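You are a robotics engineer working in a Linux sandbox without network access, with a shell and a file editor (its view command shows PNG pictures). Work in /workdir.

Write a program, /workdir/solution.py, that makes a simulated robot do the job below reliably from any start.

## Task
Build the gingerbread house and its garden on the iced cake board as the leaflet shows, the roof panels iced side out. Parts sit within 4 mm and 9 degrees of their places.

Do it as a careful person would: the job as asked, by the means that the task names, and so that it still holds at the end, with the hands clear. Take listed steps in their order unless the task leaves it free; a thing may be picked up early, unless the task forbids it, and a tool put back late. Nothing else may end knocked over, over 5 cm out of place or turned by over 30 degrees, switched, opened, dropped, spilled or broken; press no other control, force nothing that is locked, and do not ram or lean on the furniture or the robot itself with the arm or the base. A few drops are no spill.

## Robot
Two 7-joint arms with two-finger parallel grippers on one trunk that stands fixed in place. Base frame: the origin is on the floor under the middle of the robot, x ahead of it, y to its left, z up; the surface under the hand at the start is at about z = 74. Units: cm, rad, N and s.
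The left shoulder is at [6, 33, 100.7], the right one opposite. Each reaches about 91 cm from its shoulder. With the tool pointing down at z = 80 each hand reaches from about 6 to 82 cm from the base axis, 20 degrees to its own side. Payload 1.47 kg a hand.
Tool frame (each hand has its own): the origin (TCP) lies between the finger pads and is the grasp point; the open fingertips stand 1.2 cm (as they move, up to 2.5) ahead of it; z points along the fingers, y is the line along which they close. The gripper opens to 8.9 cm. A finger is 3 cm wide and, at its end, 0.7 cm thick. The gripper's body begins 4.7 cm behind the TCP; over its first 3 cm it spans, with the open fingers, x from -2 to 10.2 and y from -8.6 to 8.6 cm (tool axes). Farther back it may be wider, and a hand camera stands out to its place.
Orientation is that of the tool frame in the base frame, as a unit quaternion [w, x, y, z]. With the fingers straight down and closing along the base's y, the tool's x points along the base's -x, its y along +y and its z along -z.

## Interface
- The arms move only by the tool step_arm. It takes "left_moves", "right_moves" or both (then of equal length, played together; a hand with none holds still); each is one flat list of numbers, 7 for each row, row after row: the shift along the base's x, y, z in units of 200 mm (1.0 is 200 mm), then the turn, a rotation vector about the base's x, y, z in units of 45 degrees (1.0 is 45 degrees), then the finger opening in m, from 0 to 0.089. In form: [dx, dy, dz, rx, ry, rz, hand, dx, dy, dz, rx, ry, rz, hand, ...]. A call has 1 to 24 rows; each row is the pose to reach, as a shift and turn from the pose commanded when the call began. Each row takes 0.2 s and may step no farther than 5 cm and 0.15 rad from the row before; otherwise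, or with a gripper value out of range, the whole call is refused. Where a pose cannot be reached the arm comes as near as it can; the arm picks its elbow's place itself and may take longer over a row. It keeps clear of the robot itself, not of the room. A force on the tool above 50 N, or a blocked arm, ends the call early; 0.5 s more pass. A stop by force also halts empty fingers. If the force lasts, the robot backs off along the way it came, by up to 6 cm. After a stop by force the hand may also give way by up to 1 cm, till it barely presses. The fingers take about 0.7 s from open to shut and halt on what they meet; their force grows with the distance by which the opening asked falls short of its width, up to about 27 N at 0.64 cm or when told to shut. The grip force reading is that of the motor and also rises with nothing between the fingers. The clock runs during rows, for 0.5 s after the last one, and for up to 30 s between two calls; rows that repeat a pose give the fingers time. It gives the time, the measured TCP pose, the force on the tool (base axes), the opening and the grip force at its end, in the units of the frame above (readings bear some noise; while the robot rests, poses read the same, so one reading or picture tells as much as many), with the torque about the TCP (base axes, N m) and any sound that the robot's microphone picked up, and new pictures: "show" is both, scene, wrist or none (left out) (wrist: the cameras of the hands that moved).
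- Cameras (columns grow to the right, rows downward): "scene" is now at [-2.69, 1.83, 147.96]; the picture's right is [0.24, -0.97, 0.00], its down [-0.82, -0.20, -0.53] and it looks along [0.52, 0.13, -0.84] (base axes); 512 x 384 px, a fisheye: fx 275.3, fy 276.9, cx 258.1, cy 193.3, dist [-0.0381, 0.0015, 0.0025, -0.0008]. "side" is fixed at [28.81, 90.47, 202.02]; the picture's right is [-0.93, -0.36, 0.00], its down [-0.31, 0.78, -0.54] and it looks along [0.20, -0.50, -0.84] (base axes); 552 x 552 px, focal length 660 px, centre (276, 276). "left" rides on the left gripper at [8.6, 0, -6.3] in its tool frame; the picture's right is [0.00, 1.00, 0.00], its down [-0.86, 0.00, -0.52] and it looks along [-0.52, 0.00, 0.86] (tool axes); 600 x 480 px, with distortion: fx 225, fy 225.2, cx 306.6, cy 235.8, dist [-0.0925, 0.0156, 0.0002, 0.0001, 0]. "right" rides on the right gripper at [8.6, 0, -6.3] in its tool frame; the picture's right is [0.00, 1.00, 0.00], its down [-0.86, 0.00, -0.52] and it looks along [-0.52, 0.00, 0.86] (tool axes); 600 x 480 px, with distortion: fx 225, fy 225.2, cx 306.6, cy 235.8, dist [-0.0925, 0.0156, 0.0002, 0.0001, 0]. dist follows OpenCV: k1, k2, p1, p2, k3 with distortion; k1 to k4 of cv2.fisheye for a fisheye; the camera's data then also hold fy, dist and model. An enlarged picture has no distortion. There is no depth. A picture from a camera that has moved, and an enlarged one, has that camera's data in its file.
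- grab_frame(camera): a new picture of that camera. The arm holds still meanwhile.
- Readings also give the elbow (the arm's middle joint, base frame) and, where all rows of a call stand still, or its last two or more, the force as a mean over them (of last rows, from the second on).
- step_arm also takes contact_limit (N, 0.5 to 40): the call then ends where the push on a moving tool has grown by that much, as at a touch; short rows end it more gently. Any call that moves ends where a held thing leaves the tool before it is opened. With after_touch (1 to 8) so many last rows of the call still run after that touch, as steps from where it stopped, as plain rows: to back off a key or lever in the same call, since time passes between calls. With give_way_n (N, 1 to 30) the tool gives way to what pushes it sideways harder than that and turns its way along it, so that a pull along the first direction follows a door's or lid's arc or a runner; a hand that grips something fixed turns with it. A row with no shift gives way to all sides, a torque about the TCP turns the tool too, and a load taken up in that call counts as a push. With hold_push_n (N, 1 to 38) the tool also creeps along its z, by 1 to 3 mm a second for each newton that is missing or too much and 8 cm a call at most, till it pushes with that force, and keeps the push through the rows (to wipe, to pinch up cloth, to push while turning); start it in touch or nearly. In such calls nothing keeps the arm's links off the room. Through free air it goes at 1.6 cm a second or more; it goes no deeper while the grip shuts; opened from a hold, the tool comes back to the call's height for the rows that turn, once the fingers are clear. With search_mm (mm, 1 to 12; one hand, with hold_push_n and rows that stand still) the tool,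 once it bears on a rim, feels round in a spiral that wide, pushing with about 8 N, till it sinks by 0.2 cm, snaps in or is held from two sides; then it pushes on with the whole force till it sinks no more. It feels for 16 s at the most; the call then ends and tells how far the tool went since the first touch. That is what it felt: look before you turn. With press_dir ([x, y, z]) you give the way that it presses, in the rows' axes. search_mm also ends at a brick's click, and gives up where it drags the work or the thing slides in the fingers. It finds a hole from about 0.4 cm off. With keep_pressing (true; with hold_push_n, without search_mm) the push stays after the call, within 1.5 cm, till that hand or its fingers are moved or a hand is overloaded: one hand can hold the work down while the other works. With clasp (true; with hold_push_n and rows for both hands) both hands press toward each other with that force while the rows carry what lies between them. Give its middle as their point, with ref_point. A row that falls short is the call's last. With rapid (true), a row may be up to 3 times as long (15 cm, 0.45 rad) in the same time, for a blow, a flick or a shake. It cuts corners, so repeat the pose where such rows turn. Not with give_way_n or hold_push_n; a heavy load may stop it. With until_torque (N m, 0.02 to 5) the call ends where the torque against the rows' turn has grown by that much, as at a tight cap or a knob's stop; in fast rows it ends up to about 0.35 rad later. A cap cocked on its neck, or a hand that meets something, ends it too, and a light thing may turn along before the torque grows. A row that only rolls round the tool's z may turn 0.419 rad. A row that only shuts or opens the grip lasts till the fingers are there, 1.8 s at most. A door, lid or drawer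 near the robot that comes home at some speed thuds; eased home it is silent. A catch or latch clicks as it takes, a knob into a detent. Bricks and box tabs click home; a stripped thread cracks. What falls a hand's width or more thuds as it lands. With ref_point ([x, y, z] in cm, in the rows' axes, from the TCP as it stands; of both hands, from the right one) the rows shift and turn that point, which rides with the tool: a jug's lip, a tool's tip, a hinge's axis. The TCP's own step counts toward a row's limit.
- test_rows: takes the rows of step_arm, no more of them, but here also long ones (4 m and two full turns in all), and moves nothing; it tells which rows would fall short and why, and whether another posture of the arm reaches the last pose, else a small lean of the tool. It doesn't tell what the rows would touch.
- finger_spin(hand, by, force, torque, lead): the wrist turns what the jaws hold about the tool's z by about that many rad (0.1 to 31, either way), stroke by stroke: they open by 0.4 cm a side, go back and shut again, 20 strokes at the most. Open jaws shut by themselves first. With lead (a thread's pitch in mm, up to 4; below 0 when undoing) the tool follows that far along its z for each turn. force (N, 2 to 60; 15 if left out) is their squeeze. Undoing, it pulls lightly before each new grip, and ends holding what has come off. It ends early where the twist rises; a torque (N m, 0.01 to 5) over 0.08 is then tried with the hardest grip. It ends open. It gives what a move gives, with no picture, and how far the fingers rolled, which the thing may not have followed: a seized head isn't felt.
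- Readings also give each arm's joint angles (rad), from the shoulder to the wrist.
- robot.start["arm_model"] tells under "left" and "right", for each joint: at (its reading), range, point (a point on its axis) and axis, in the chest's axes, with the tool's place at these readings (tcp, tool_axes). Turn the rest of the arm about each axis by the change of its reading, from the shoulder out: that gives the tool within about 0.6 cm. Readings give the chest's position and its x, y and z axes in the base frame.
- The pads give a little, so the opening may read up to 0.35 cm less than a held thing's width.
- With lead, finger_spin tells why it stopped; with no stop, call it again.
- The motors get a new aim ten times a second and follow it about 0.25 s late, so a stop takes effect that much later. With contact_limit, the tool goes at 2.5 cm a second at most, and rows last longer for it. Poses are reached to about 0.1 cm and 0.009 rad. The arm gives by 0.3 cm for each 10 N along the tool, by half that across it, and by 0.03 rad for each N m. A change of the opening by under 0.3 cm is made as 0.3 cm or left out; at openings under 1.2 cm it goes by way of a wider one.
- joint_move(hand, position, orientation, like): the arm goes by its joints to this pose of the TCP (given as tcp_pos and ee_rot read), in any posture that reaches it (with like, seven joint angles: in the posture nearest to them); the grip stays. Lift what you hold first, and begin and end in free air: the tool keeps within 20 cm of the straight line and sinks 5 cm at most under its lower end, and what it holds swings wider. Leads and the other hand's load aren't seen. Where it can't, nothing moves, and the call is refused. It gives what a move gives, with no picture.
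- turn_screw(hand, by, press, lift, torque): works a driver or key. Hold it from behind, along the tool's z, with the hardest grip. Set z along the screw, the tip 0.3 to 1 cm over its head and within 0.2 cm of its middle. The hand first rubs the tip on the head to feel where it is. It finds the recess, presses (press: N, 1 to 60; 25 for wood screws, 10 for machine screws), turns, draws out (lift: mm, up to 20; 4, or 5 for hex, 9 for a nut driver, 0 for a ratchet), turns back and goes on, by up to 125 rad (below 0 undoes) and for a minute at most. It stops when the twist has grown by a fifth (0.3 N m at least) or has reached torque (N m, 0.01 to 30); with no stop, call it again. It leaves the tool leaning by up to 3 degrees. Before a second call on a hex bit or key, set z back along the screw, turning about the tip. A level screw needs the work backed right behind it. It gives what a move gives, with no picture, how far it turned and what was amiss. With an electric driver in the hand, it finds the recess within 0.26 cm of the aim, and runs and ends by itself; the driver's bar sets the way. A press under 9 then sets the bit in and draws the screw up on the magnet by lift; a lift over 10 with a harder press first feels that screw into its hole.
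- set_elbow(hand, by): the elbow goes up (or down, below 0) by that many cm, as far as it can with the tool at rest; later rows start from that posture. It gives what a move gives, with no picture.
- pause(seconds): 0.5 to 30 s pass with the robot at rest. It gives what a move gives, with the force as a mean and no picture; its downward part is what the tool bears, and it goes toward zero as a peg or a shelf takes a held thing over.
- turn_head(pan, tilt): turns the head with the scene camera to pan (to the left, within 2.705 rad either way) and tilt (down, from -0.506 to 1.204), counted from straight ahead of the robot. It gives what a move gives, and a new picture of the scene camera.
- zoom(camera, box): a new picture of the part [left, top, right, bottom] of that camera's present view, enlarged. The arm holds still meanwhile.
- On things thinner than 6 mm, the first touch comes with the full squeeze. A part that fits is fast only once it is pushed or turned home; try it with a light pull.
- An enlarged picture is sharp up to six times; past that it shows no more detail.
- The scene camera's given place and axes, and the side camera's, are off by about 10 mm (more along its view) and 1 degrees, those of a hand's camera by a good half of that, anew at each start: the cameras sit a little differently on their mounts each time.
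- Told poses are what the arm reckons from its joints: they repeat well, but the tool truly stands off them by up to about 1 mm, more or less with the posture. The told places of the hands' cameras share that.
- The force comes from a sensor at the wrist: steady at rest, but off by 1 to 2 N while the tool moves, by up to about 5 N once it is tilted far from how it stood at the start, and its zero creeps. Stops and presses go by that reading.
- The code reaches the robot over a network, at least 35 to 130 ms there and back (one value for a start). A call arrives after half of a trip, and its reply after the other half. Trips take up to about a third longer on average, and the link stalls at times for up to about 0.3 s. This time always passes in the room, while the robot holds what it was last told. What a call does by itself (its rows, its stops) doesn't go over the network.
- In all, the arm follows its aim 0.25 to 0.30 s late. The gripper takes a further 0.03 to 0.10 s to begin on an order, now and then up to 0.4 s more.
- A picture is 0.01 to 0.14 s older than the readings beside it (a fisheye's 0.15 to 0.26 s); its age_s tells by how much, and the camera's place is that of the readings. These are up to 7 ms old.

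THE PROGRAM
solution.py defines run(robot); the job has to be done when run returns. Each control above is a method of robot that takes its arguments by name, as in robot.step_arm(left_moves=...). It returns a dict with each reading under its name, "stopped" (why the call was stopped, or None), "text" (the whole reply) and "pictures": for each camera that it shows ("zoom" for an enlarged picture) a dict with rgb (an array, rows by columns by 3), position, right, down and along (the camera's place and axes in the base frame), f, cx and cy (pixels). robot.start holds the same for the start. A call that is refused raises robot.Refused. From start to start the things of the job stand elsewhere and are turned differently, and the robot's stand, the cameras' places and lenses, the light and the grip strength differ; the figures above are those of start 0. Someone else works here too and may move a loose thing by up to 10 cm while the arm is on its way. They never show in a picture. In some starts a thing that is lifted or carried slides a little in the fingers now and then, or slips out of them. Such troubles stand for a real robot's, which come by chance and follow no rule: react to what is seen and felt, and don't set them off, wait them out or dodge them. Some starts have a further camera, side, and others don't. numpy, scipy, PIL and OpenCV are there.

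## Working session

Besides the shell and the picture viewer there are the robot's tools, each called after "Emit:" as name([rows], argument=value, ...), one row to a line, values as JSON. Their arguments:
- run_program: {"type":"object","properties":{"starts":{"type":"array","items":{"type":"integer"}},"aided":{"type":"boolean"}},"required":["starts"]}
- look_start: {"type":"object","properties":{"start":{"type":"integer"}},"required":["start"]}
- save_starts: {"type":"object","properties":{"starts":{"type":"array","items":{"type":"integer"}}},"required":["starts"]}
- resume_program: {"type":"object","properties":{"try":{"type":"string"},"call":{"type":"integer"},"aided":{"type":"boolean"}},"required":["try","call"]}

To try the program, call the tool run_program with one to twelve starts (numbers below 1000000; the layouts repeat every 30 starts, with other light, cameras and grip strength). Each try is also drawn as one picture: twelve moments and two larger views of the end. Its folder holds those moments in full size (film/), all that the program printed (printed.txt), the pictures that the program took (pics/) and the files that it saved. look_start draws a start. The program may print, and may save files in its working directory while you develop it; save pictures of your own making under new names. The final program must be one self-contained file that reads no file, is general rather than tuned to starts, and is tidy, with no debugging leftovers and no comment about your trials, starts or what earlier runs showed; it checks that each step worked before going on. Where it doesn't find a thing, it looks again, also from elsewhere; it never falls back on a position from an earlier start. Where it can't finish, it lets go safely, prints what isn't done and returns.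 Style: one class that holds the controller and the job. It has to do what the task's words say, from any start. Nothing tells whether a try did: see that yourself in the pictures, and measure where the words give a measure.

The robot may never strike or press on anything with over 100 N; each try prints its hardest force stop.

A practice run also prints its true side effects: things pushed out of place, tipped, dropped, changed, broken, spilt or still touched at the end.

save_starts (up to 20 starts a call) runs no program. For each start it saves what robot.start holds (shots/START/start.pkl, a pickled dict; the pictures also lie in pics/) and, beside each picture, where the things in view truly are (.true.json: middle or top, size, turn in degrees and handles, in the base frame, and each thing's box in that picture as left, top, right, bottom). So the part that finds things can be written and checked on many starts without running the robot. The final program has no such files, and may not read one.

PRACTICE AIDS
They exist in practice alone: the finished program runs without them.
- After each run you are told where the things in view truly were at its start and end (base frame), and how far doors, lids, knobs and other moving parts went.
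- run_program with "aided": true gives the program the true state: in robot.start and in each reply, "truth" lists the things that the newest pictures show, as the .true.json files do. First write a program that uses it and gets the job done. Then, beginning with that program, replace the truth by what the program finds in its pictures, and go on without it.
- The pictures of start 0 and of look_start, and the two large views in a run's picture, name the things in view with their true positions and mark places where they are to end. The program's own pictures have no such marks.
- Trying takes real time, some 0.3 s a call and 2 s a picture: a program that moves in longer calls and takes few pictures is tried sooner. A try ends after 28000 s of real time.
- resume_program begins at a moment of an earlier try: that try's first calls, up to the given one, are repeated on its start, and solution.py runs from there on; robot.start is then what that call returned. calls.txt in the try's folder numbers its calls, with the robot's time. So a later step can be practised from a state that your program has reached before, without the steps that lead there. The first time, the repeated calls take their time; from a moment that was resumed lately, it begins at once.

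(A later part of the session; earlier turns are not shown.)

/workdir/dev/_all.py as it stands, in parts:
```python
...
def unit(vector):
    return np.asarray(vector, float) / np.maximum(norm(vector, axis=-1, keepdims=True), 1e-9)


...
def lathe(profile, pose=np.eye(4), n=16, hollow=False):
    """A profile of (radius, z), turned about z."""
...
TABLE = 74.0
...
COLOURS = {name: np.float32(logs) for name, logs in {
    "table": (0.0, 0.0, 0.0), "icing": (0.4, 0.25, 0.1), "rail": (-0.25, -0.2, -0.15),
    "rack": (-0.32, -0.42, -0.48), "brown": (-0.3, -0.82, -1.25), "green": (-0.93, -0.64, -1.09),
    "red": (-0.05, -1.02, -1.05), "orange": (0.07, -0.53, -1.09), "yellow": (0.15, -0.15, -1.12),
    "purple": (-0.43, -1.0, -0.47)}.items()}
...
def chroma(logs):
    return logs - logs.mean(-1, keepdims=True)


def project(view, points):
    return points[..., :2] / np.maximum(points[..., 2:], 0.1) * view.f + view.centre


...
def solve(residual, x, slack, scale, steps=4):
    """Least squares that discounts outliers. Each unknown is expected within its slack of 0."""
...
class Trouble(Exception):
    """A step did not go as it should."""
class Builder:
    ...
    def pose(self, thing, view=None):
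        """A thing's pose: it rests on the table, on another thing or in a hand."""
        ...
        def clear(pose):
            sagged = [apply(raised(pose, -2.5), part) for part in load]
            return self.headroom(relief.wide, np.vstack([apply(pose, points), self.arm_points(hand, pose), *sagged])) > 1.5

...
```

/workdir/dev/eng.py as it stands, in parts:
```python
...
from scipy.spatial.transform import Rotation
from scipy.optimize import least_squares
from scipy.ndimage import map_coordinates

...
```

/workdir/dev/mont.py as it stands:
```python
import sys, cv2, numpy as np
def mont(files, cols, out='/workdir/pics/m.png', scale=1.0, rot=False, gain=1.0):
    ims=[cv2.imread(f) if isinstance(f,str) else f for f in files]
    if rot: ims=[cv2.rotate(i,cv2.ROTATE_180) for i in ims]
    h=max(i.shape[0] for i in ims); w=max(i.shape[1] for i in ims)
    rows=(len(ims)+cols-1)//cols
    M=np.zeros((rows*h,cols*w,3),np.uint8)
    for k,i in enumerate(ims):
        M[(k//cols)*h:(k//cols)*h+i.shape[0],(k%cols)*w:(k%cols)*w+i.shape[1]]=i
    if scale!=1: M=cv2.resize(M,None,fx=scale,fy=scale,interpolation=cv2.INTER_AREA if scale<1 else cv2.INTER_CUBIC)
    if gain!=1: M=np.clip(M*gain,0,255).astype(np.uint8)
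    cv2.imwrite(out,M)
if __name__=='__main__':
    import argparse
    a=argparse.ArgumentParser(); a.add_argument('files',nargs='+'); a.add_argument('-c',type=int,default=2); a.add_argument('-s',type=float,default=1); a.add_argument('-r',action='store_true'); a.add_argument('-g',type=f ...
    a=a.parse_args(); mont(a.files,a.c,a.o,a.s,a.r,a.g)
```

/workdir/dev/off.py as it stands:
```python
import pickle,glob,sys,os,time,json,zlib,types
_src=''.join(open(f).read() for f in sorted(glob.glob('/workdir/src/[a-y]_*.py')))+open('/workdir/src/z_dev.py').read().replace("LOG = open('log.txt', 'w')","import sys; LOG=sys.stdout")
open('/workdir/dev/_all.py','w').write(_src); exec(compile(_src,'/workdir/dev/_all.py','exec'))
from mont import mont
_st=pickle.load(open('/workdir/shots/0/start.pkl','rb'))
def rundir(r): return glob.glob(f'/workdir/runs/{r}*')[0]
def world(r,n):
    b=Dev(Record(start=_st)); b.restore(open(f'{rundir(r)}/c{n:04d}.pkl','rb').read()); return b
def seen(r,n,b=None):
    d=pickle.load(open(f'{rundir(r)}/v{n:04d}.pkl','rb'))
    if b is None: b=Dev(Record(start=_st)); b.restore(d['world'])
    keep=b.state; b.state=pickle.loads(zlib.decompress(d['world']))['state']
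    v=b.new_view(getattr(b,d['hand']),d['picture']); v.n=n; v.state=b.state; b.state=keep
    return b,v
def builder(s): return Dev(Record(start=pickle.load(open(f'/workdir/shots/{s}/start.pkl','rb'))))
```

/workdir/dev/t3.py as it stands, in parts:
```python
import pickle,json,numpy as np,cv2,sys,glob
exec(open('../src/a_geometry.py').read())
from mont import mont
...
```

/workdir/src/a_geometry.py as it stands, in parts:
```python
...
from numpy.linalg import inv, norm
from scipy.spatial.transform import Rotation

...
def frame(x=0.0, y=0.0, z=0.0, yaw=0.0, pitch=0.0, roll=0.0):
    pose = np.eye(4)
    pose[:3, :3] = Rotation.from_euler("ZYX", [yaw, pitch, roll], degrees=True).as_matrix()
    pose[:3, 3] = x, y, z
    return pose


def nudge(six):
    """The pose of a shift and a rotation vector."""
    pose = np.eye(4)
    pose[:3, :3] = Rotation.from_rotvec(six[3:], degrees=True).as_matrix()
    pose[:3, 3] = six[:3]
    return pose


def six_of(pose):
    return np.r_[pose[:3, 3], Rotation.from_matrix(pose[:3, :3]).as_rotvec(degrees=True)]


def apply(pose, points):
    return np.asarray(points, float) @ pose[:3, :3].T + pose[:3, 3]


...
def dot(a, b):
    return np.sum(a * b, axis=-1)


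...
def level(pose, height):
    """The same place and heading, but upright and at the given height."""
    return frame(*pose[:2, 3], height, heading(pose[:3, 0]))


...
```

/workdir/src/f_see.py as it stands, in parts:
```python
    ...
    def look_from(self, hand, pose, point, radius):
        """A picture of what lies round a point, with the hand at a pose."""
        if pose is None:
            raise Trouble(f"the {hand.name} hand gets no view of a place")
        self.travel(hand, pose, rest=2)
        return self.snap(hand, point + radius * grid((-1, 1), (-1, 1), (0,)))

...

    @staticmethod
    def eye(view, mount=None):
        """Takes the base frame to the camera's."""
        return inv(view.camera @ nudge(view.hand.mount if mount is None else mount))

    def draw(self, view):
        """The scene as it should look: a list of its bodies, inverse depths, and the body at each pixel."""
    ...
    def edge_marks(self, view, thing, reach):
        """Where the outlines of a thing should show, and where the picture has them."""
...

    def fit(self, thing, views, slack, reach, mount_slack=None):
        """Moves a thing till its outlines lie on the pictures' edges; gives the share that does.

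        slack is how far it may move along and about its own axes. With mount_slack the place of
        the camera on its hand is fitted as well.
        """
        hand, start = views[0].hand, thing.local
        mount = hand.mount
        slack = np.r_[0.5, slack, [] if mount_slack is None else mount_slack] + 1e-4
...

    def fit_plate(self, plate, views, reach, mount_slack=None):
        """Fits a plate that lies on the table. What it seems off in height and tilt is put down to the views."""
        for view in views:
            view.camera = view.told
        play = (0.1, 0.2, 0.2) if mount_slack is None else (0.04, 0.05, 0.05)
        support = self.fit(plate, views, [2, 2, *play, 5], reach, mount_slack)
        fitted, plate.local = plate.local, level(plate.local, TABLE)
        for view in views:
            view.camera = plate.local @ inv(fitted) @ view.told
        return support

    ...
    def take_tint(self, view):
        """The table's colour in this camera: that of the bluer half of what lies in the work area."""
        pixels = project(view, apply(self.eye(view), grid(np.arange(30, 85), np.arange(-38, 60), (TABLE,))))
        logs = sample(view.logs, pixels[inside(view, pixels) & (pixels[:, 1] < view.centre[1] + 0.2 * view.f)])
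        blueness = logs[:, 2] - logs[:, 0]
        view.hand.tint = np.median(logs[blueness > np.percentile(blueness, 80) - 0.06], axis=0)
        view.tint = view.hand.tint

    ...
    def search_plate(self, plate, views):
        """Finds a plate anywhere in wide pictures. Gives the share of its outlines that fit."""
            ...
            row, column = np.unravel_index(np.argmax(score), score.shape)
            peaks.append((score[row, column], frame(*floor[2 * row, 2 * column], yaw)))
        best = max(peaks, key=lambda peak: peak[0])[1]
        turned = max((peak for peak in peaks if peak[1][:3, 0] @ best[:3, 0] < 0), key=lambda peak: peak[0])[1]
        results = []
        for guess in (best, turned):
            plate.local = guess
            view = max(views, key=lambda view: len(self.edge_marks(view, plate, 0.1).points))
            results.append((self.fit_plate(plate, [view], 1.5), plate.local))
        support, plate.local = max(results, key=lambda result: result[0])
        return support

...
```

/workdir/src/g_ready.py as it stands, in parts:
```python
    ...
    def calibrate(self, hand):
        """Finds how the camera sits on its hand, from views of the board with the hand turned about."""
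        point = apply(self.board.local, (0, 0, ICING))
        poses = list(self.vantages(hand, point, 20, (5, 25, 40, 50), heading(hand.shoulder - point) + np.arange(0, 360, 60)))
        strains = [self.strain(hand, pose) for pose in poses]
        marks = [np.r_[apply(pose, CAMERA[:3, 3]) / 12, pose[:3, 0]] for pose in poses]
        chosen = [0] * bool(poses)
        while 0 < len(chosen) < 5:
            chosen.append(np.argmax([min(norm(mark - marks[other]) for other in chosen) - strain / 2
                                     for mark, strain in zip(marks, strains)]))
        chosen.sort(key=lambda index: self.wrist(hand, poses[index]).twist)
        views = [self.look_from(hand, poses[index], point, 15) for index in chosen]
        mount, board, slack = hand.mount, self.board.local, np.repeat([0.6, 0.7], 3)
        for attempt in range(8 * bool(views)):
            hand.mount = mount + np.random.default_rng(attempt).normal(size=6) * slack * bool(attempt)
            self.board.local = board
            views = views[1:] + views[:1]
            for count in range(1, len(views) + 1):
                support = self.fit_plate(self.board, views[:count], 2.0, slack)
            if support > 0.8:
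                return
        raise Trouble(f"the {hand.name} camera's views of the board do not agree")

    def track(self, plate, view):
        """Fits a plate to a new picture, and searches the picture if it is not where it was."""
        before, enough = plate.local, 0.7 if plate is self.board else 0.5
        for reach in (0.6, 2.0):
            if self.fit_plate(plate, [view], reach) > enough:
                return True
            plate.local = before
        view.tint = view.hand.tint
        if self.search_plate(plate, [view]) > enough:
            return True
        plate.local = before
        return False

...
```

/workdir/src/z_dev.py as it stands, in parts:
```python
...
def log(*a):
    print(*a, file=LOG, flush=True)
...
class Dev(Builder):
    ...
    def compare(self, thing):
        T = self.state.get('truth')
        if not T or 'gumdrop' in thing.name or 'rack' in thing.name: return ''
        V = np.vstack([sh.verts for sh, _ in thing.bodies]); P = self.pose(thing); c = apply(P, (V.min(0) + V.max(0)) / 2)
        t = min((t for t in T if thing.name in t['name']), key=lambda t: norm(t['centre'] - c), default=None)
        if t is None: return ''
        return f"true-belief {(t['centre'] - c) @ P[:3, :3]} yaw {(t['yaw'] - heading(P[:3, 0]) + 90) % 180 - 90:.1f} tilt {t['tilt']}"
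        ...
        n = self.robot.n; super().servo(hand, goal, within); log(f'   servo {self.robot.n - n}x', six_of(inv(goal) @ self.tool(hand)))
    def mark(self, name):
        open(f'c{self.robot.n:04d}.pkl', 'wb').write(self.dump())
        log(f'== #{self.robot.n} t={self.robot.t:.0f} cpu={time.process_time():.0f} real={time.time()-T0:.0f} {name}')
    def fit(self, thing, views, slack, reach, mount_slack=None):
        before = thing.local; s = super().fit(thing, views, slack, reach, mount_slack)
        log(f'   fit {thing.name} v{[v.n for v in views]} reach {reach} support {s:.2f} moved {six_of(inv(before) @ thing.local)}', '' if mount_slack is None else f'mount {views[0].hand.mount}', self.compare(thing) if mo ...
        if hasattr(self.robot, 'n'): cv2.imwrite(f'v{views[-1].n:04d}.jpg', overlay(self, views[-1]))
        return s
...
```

View /workdir/pics/m.png

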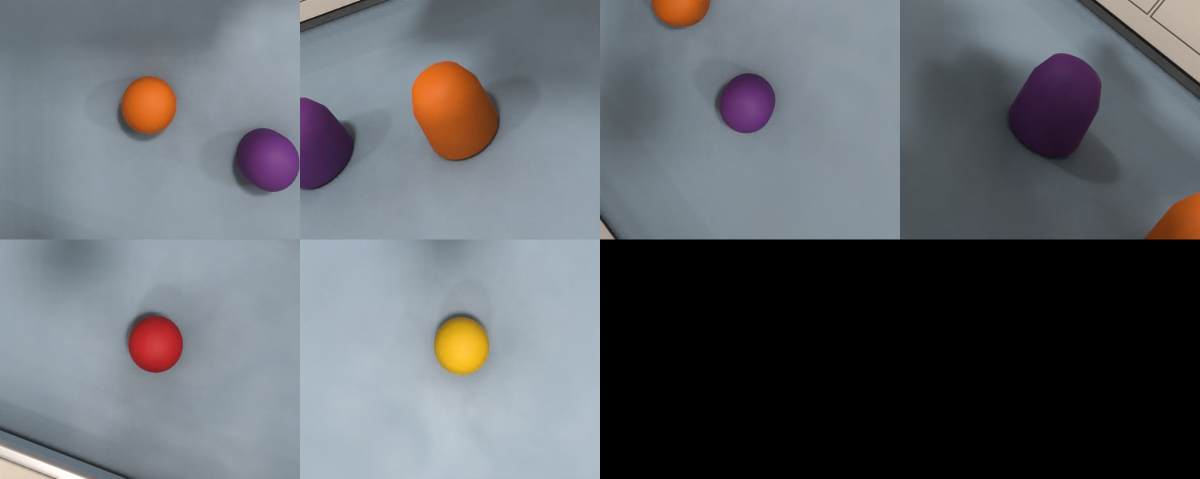

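```bash
cd /workdir; cat > dev/ed.py <<'EOF'
def sub(f,a,b,n=1):
    f='/workdir/src/'+f; s=open(f).read(); assert s.count(a)>=1,(f,a); open(f,'w').write(s.replace(a,b) if n==0 else s.replace(a,b,n))
def method(f,name,text):
    """replace a method (and its decorators) by text"""
    import re
    f='/workdir/src/'+f; s=open(f).read()
    m=re.search(r'(    @\w+\n)?    def '+name+r'\(.*?(?=\n\n    (def |@|# ---)|\Z)',s,re.S); assert m,name
    tail=s[m.end():]
    if not text.strip(): tail=tail[2:]
    open(f,'w').write(s[:m.start()]+text.strip('\n')+(tail if tail or not text.strip() else '\n'))
EOF
cd dev; python - <<'EOF'
from ed import *
sub('a_geometry.py','from scipy.spatial','from scipy.optimize import least_squares\nfrom scipy.spatial')
method('f_see.py','eye','''
    @staticmethod
    def eye(view):
        """Takes the base frame to the camera's."""
        return inv(view.camera @ nudge(view.hand.mount))
''')
method('f_see.py','fit','''
    def fit(self, thing, views, slack, reach):
        """Moves a thing till its outlines lie on the pictures' edges; gives the share that does.

        slack is how far it may move along and about its own axes, reach how far off an edge is looked for.
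        """
        carrier, start = self.pose(thing) @ inv(thing.local), thing.local
        slack = np.r_[0.5, slack] + 1e-4
        x = np.zeros(len(slack))

        def misses(x, marks):
            pixels = project(marks.view, apply(self.eye(marks.view) @ carrier @ start @ nudge(x[1:]), marks.points))
            return dot(pixels - marks.found, marks.outward) + x[0]

        while True:
            sets = [self.edge_marks(view, thing, reach) for view in views]
            scales = np.concatenate([marks.scale for marks in sets])
            if len(scales) < 12:
                return 0.0
            x = solve(lambda x: np.concatenate([misses(x, marks)[marks.clear] for marks in sets]),
                      x, slack, max(0.6, 0.2 * reach * np.median(scales)))
            thing.local = start @ nudge(x[1:])
            if reach < 0.13:
                break
            reach *= 0.6
        errors = np.concatenate([np.where(marks.clear, np.abs(misses(x, marks)), np.inf) for marks in sets])
        return np.mean(errors < np.maximum(1.0, 0.05 * scales))
''')
method('f_see.py','fit_plate','''
    def fit_plate(self, plate, view, reach):
        """Fits a plate that lies on the table. What it seems off in height and tilt is put down to the view."""
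        view.camera = view.told
        support = self.fit(plate, [view], (2, 2, 0.5 * reach, 0.5 * reach, 0.5 * reach, 5), reach)
        fitted, plate.local = plate.local, level(plate.local, TABLE)
        view.camera = plate.local @ inv(fitted) @ view.told
        return support
''')
sub('f_see.py','self.fit_plate(plate, [view], 1.5)','self.fit_plate(plate, view, 2.0)')
sub('g_ready.py','self.fit_plate(plate, [view], reach)','self.fit_plate(plate, view, reach)')
s=open('/workdir/src/g_ready.py').read()
i=s.index('        views = [self.look_from(hand, poses[index], point, 15)'); j=s.index('    def track(')
s=s[:i]+'''        sightings, worst = [], np.inf
        for index in chosen:
            view = self.look_from(hand, poses[index], point, 15)
            if self.track(self.board, view):
                sightings.append((view.told, self.eye(view) @ self.board.local))
                worst = self.reconcile(hand, sightings)
        if len(sightings) < 3 or worst > 8:
            raise Trouble(f"the {hand.name} camera's views of the board do not agree")

    def reconcile(self, hand, sightings):
        """Fits the camera's mount and the board's place to pairs of a told camera pose and the board as seen.

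        Gives the worst miss, in units of what the arm is usually off.
        """
        def misses(x):
            board = self.board.local @ frame(*x[6:8], yaw=x[8])
            return np.concatenate([x[:6] / 0.6, *(six_of(inv(board) @ told @ nudge(x[:6]) @ seen) / np.repeat([0.05, 0.15], 3)
                                                  for told, seen in sightings)])

        best = least_squares(misses, np.r_[hand.mount, 0, 0, 0])
        hand.mount, self.board.local = best.x[:6], self.board.local @ frame(*best.x[6:8], yaw=best.x[8])
        return np.abs(best.fun).max()

'''+s[j:]
open('/workdir/src/g_ready.py','w').write(s)
s=open('/workdir/src/z_dev.py').read()
s=s.replace("def fit(self, thing, views, slack, reach, mount_slack=None):","def fit(self, thing, views, slack, reach):").replace("super().fit(thing, views, slack, reach, mount_slack)","super().fit(thing, views, slack, reach)")
s=s.replace(""", '' if mount_slack is None else f'mount {views[0].hand.mount}', self.compare(thing) if mount_slack is None else '')""",", self.compare(thing))")
s=s.replace("    def mark(self, name):","""    def reconcile(self, hand, sightings):
        w = super().reconcile(hand, sightings); log('   mount', hand.name, len(sightings), hand.mount, round(w, 1), self.compare(self.board)); return w
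    def mark(self, name):""")
open('/workdir/src/z_dev.py','w').write(s)
EOF
cat > t12.py <<'EOF'
import off
from off import *
import re
L=[]; off.log=lambda *a:L.append(a)
for r in ('018_start31','018_start32','016_start4'):
    lines=[l for l in open(rundir(r)+'/log.txt') if 'mount' in l]
    groups=[]
    for l in lines:
        ns=sorted(eval(re.search(r'v(\[.*?\])',l).group(1)))
        if len(ns)==5 and ns not in groups: groups.append(ns)
    for ns in groups:
        b,_=seen(r,ns[-1]); V=[seen(r,n,b)[1] for n in ns]; hand=V[0].hand; hand.mount=np.zeros(6); S=[]
        for v in V:
            if b.track(b.board,v): S.append((v.told,b.eye(v)@b.board.local)); w=b.reconcile(hand,S)
        print(r,*L[-1])
for r in ('018_start33','018_start31'):
    ns=[int(f[-8:-4]) for f in sorted(glob.glob(rundir(r)+'/v*.pkl'))[:4]]
    b,_=seen(r,ns[-1]); V=[seen(r,n,b)[1] for n in ns]
    for v in V: b.take_tint(v)
    L.clear()
    for p in b.plates: b.search_plate(p,V)
    for l in L: print(*l)
EOF
python t12.py | cut -c1-170
```

```text
018_start31    mount left 5 [ 0.16  0.09 -0.94 -0.15 -0.13  0.11] 3.5 true-belief [ 0.03  0.16 -0.04] yaw 0.2 tilt 0
018_start32    mount left 5 [-0.1  -0.45 -0.62 -0.4   0.16  0.13] 1.3 true-belief [ 0.01 -0.09 -0.04] yaw 0.3 tilt 0
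018_start32    mount right 5 [-0.12  0.85 -0.19  0.53  0.33 -0.39] 2.1 true-belief [ 0.09  0.13 -0.04] yaw 0.2 tilt 0
016_start4    mount left 5 [ 0.11  0.2  -0.04 -0.96 -0.11 -0.19] 1.6 true-belief [-0.16 -0.02 -0.04] yaw -0.1 tilt 0
016_start4    mount right 5 [-0.22  0.24 -0.87 -0.83 -0.04 -0.37] 1.6 true-belief [-0.    0.02 -0.04] yaw -0.0 tilt 0
   fit board v[6] reach 2.0 support 0.93 moved [0.17 0.16 1.8  0.69 0.18 0.3 ] true-belief [-0.07 -0.67 -1.83] yaw -0.3 tilt 0
   fit board v[12] reach 2.0 support 0.37 moved [ 0.15  0.1   0.66  0.07 -0.05 -4.12] true-belief [-0.26  9.39 -0.71] yaw 0.1 tilt 0
   fit house rack v[9] reach 2.0 support 0.77 moved [ 0.05  0.27  0.98 -0.19  0.09 -0.35] 
   fit house rack v[12] reach 2.0 support 0.37 moved [-0.12  0.66 -0.28  0.01 -1.61 -0.32] 
   fit garden rack v[12] reach 2.0 support 0.77 moved [ 0.94 -0.36  0.04  0.4   0.68  1.04] 
   fit garden rack v[9] reach 2.0 support 0.14 moved [ 0.19  0.41 -0.94  0.57 -0.01  1.52] 
   fit board v[12] reach 2.0 support 0.85 moved [ 0.04  0.41 -0.98  0.35  0.07 -0.98] true-belief [0.1  0.42 0.94] yaw -0.0 tilt 0
   fit board v[6] reach 2.0 support 0.36 moved [ 0.16 -1.16 -0.45 -0.4   0.18 -1.11] true-belief [-0.03  8.38  0.47] yaw 0.1 tilt 0
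   fit house rack v[12] reach 2.0 support 0.73 moved [-0.11  0.35 -1.31  0.99 -0.28 -0.51] 
   fit house rack v[9] reach 2.0 support 0.39 moved [ 0.04 -0.57 -0.91 -0.25  0.3  -3.99] 
   fit garden rack v[12] reach 2.0 support 0.79 moved [-0.29 -0.28 -1.15  0.26  0.62 -1.82] 
   fit garden rack v[12] reach 2.0 support 0.30 moved [ 0.04  0.13 -0.11  0.18 -0.1   8.23] 
```

```bash
cd /workdir/dev; cat > t13.py <<'EOF'
import off
from off import *
off.log=lambda *a:None
b,_=seen('019',262); b.right.mount=np.array([-0.12,0.85,-0.19,0.53,0.33,-0.39])
D=[]
for k,ns in ((0,[248]),(1,[250]),(2,[252,255]),(3,[259,262])):
    for n in ns:
        v=seen('019',n,b)[1]; g=b.gumdrops[k]
        t=chroma(v.logs-b.right.tint); w=unit(chroma(COLOURS[g.bodies[0][1]])); s=t@w
        m=(s>0.5*np.percentile(s,98))&(s>0.85*norm(t,axis=-1))
        c,lab,st,mid=cv2.connectedComponentsWithStats(np.uint8(m)); i=1+np.argmax(st[1:,4])
        cs=max(cv2.findContours(np.uint8(lab==i),cv2.RETR_EXTERNAL,cv2.CHAIN_APPROX_NONE)[0],key=len)[:,0].astype(float)
        D.append((k,v,cs)); print(g.name,np.median(v.logs[lab==i],0)-b.right.tint, COLOURS[g.bodies[0][1]])
U=np.array([(np.cos(a),np.sin(a)) for a in np.arange(72)*np.pi/36])
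def prof(x): return [(x[0],0),(x[1],x[2]),(x[3],x[4]),(x[5],x[6]),(x[7],x[8])]
def res(x):
    V=lathe(prof(x),n=48)[0]; R=[]
    for j,(k,v,cs) in enumerate(D):
        px=project(v,apply(b.eye(v),V+(x[9+2*j],x[10+2*j],74)))
        R.append((px@U.T).max(0)-(cs@U.T).max(0)-0.5)
    return np.concatenate(R)
x0=np.r_[0.9,0.88,0.3,0.75,1.4,0.6,1.75,0.3,2.0,np.ravel([b.pose(b.gumdrops[k])[:2,3] for k,_,_ in D])]
r=least_squares(res,x0); print(np.array(prof(r.x)),r.x[9:].reshape(-1,2),np.abs(r.fun).reshape(6,-1).max(1),[round(v.f) for _,v,_ in D])
ims=[]
for j in (3,5):
    k,v,cs=D[j]; im=v.rgb[:,:,::-1].copy(); px=project(v,apply(b.eye(v),lathe(prof(r.x),n=48)[0]+(r.x[9+2*j],r.x[10+2*j],74)))
    im=np.clip(im*1.6,0,255).astype(np.uint8); c=cs.mean(0).astype(int)
    for p in px.astype(int): im[p[1],p[0]]=(0,255,0)
    ims.append(im[c[1]-130:c[1]+130,c[0]-130:c[0]+130][::-1,::-1].copy())
mont(ims,2,scale=2)
EOF
python t13.py
```

```text
yellow gumdrop [ 0.44  0.11 -1.36] [ 0.15 -0.15 -1.12]
red gumdrop [ 0.19 -1.19 -1.19] [-0.05 -1.02 -1.05]
purple gumdrop [-0.4  -1.03 -0.41] [-0.43 -1.   -0.47]
purple gumdrop [-0.93 -1.48 -0.95] [-0.43 -1.   -0.47]
orange gumdrop [ 0.34 -0.42 -1.43] [ 0.07 -0.53 -1.09]
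orange gumdrop [ 0.15 -0.59 -1.5 ] [ 0.07 -0.53 -1.09]
[[0.89 0.  ]
 [0.85 1.05]
 [0.81 1.23]
 [0.22 1.36]
 [0.65 1.62]] [[ 33.69 -27.3 ]
 [ 58.03  -7.33]
 [ 81.77  -4.39]
 [ 81.69  -4.39]
 [ 81.32  -8.32]
 [ 81.36  -8.27]] [0.66 0.61 0.83 1.05 0.57 1.03] [1087, 1074, 1053, 1041, 1086, 1005]
```

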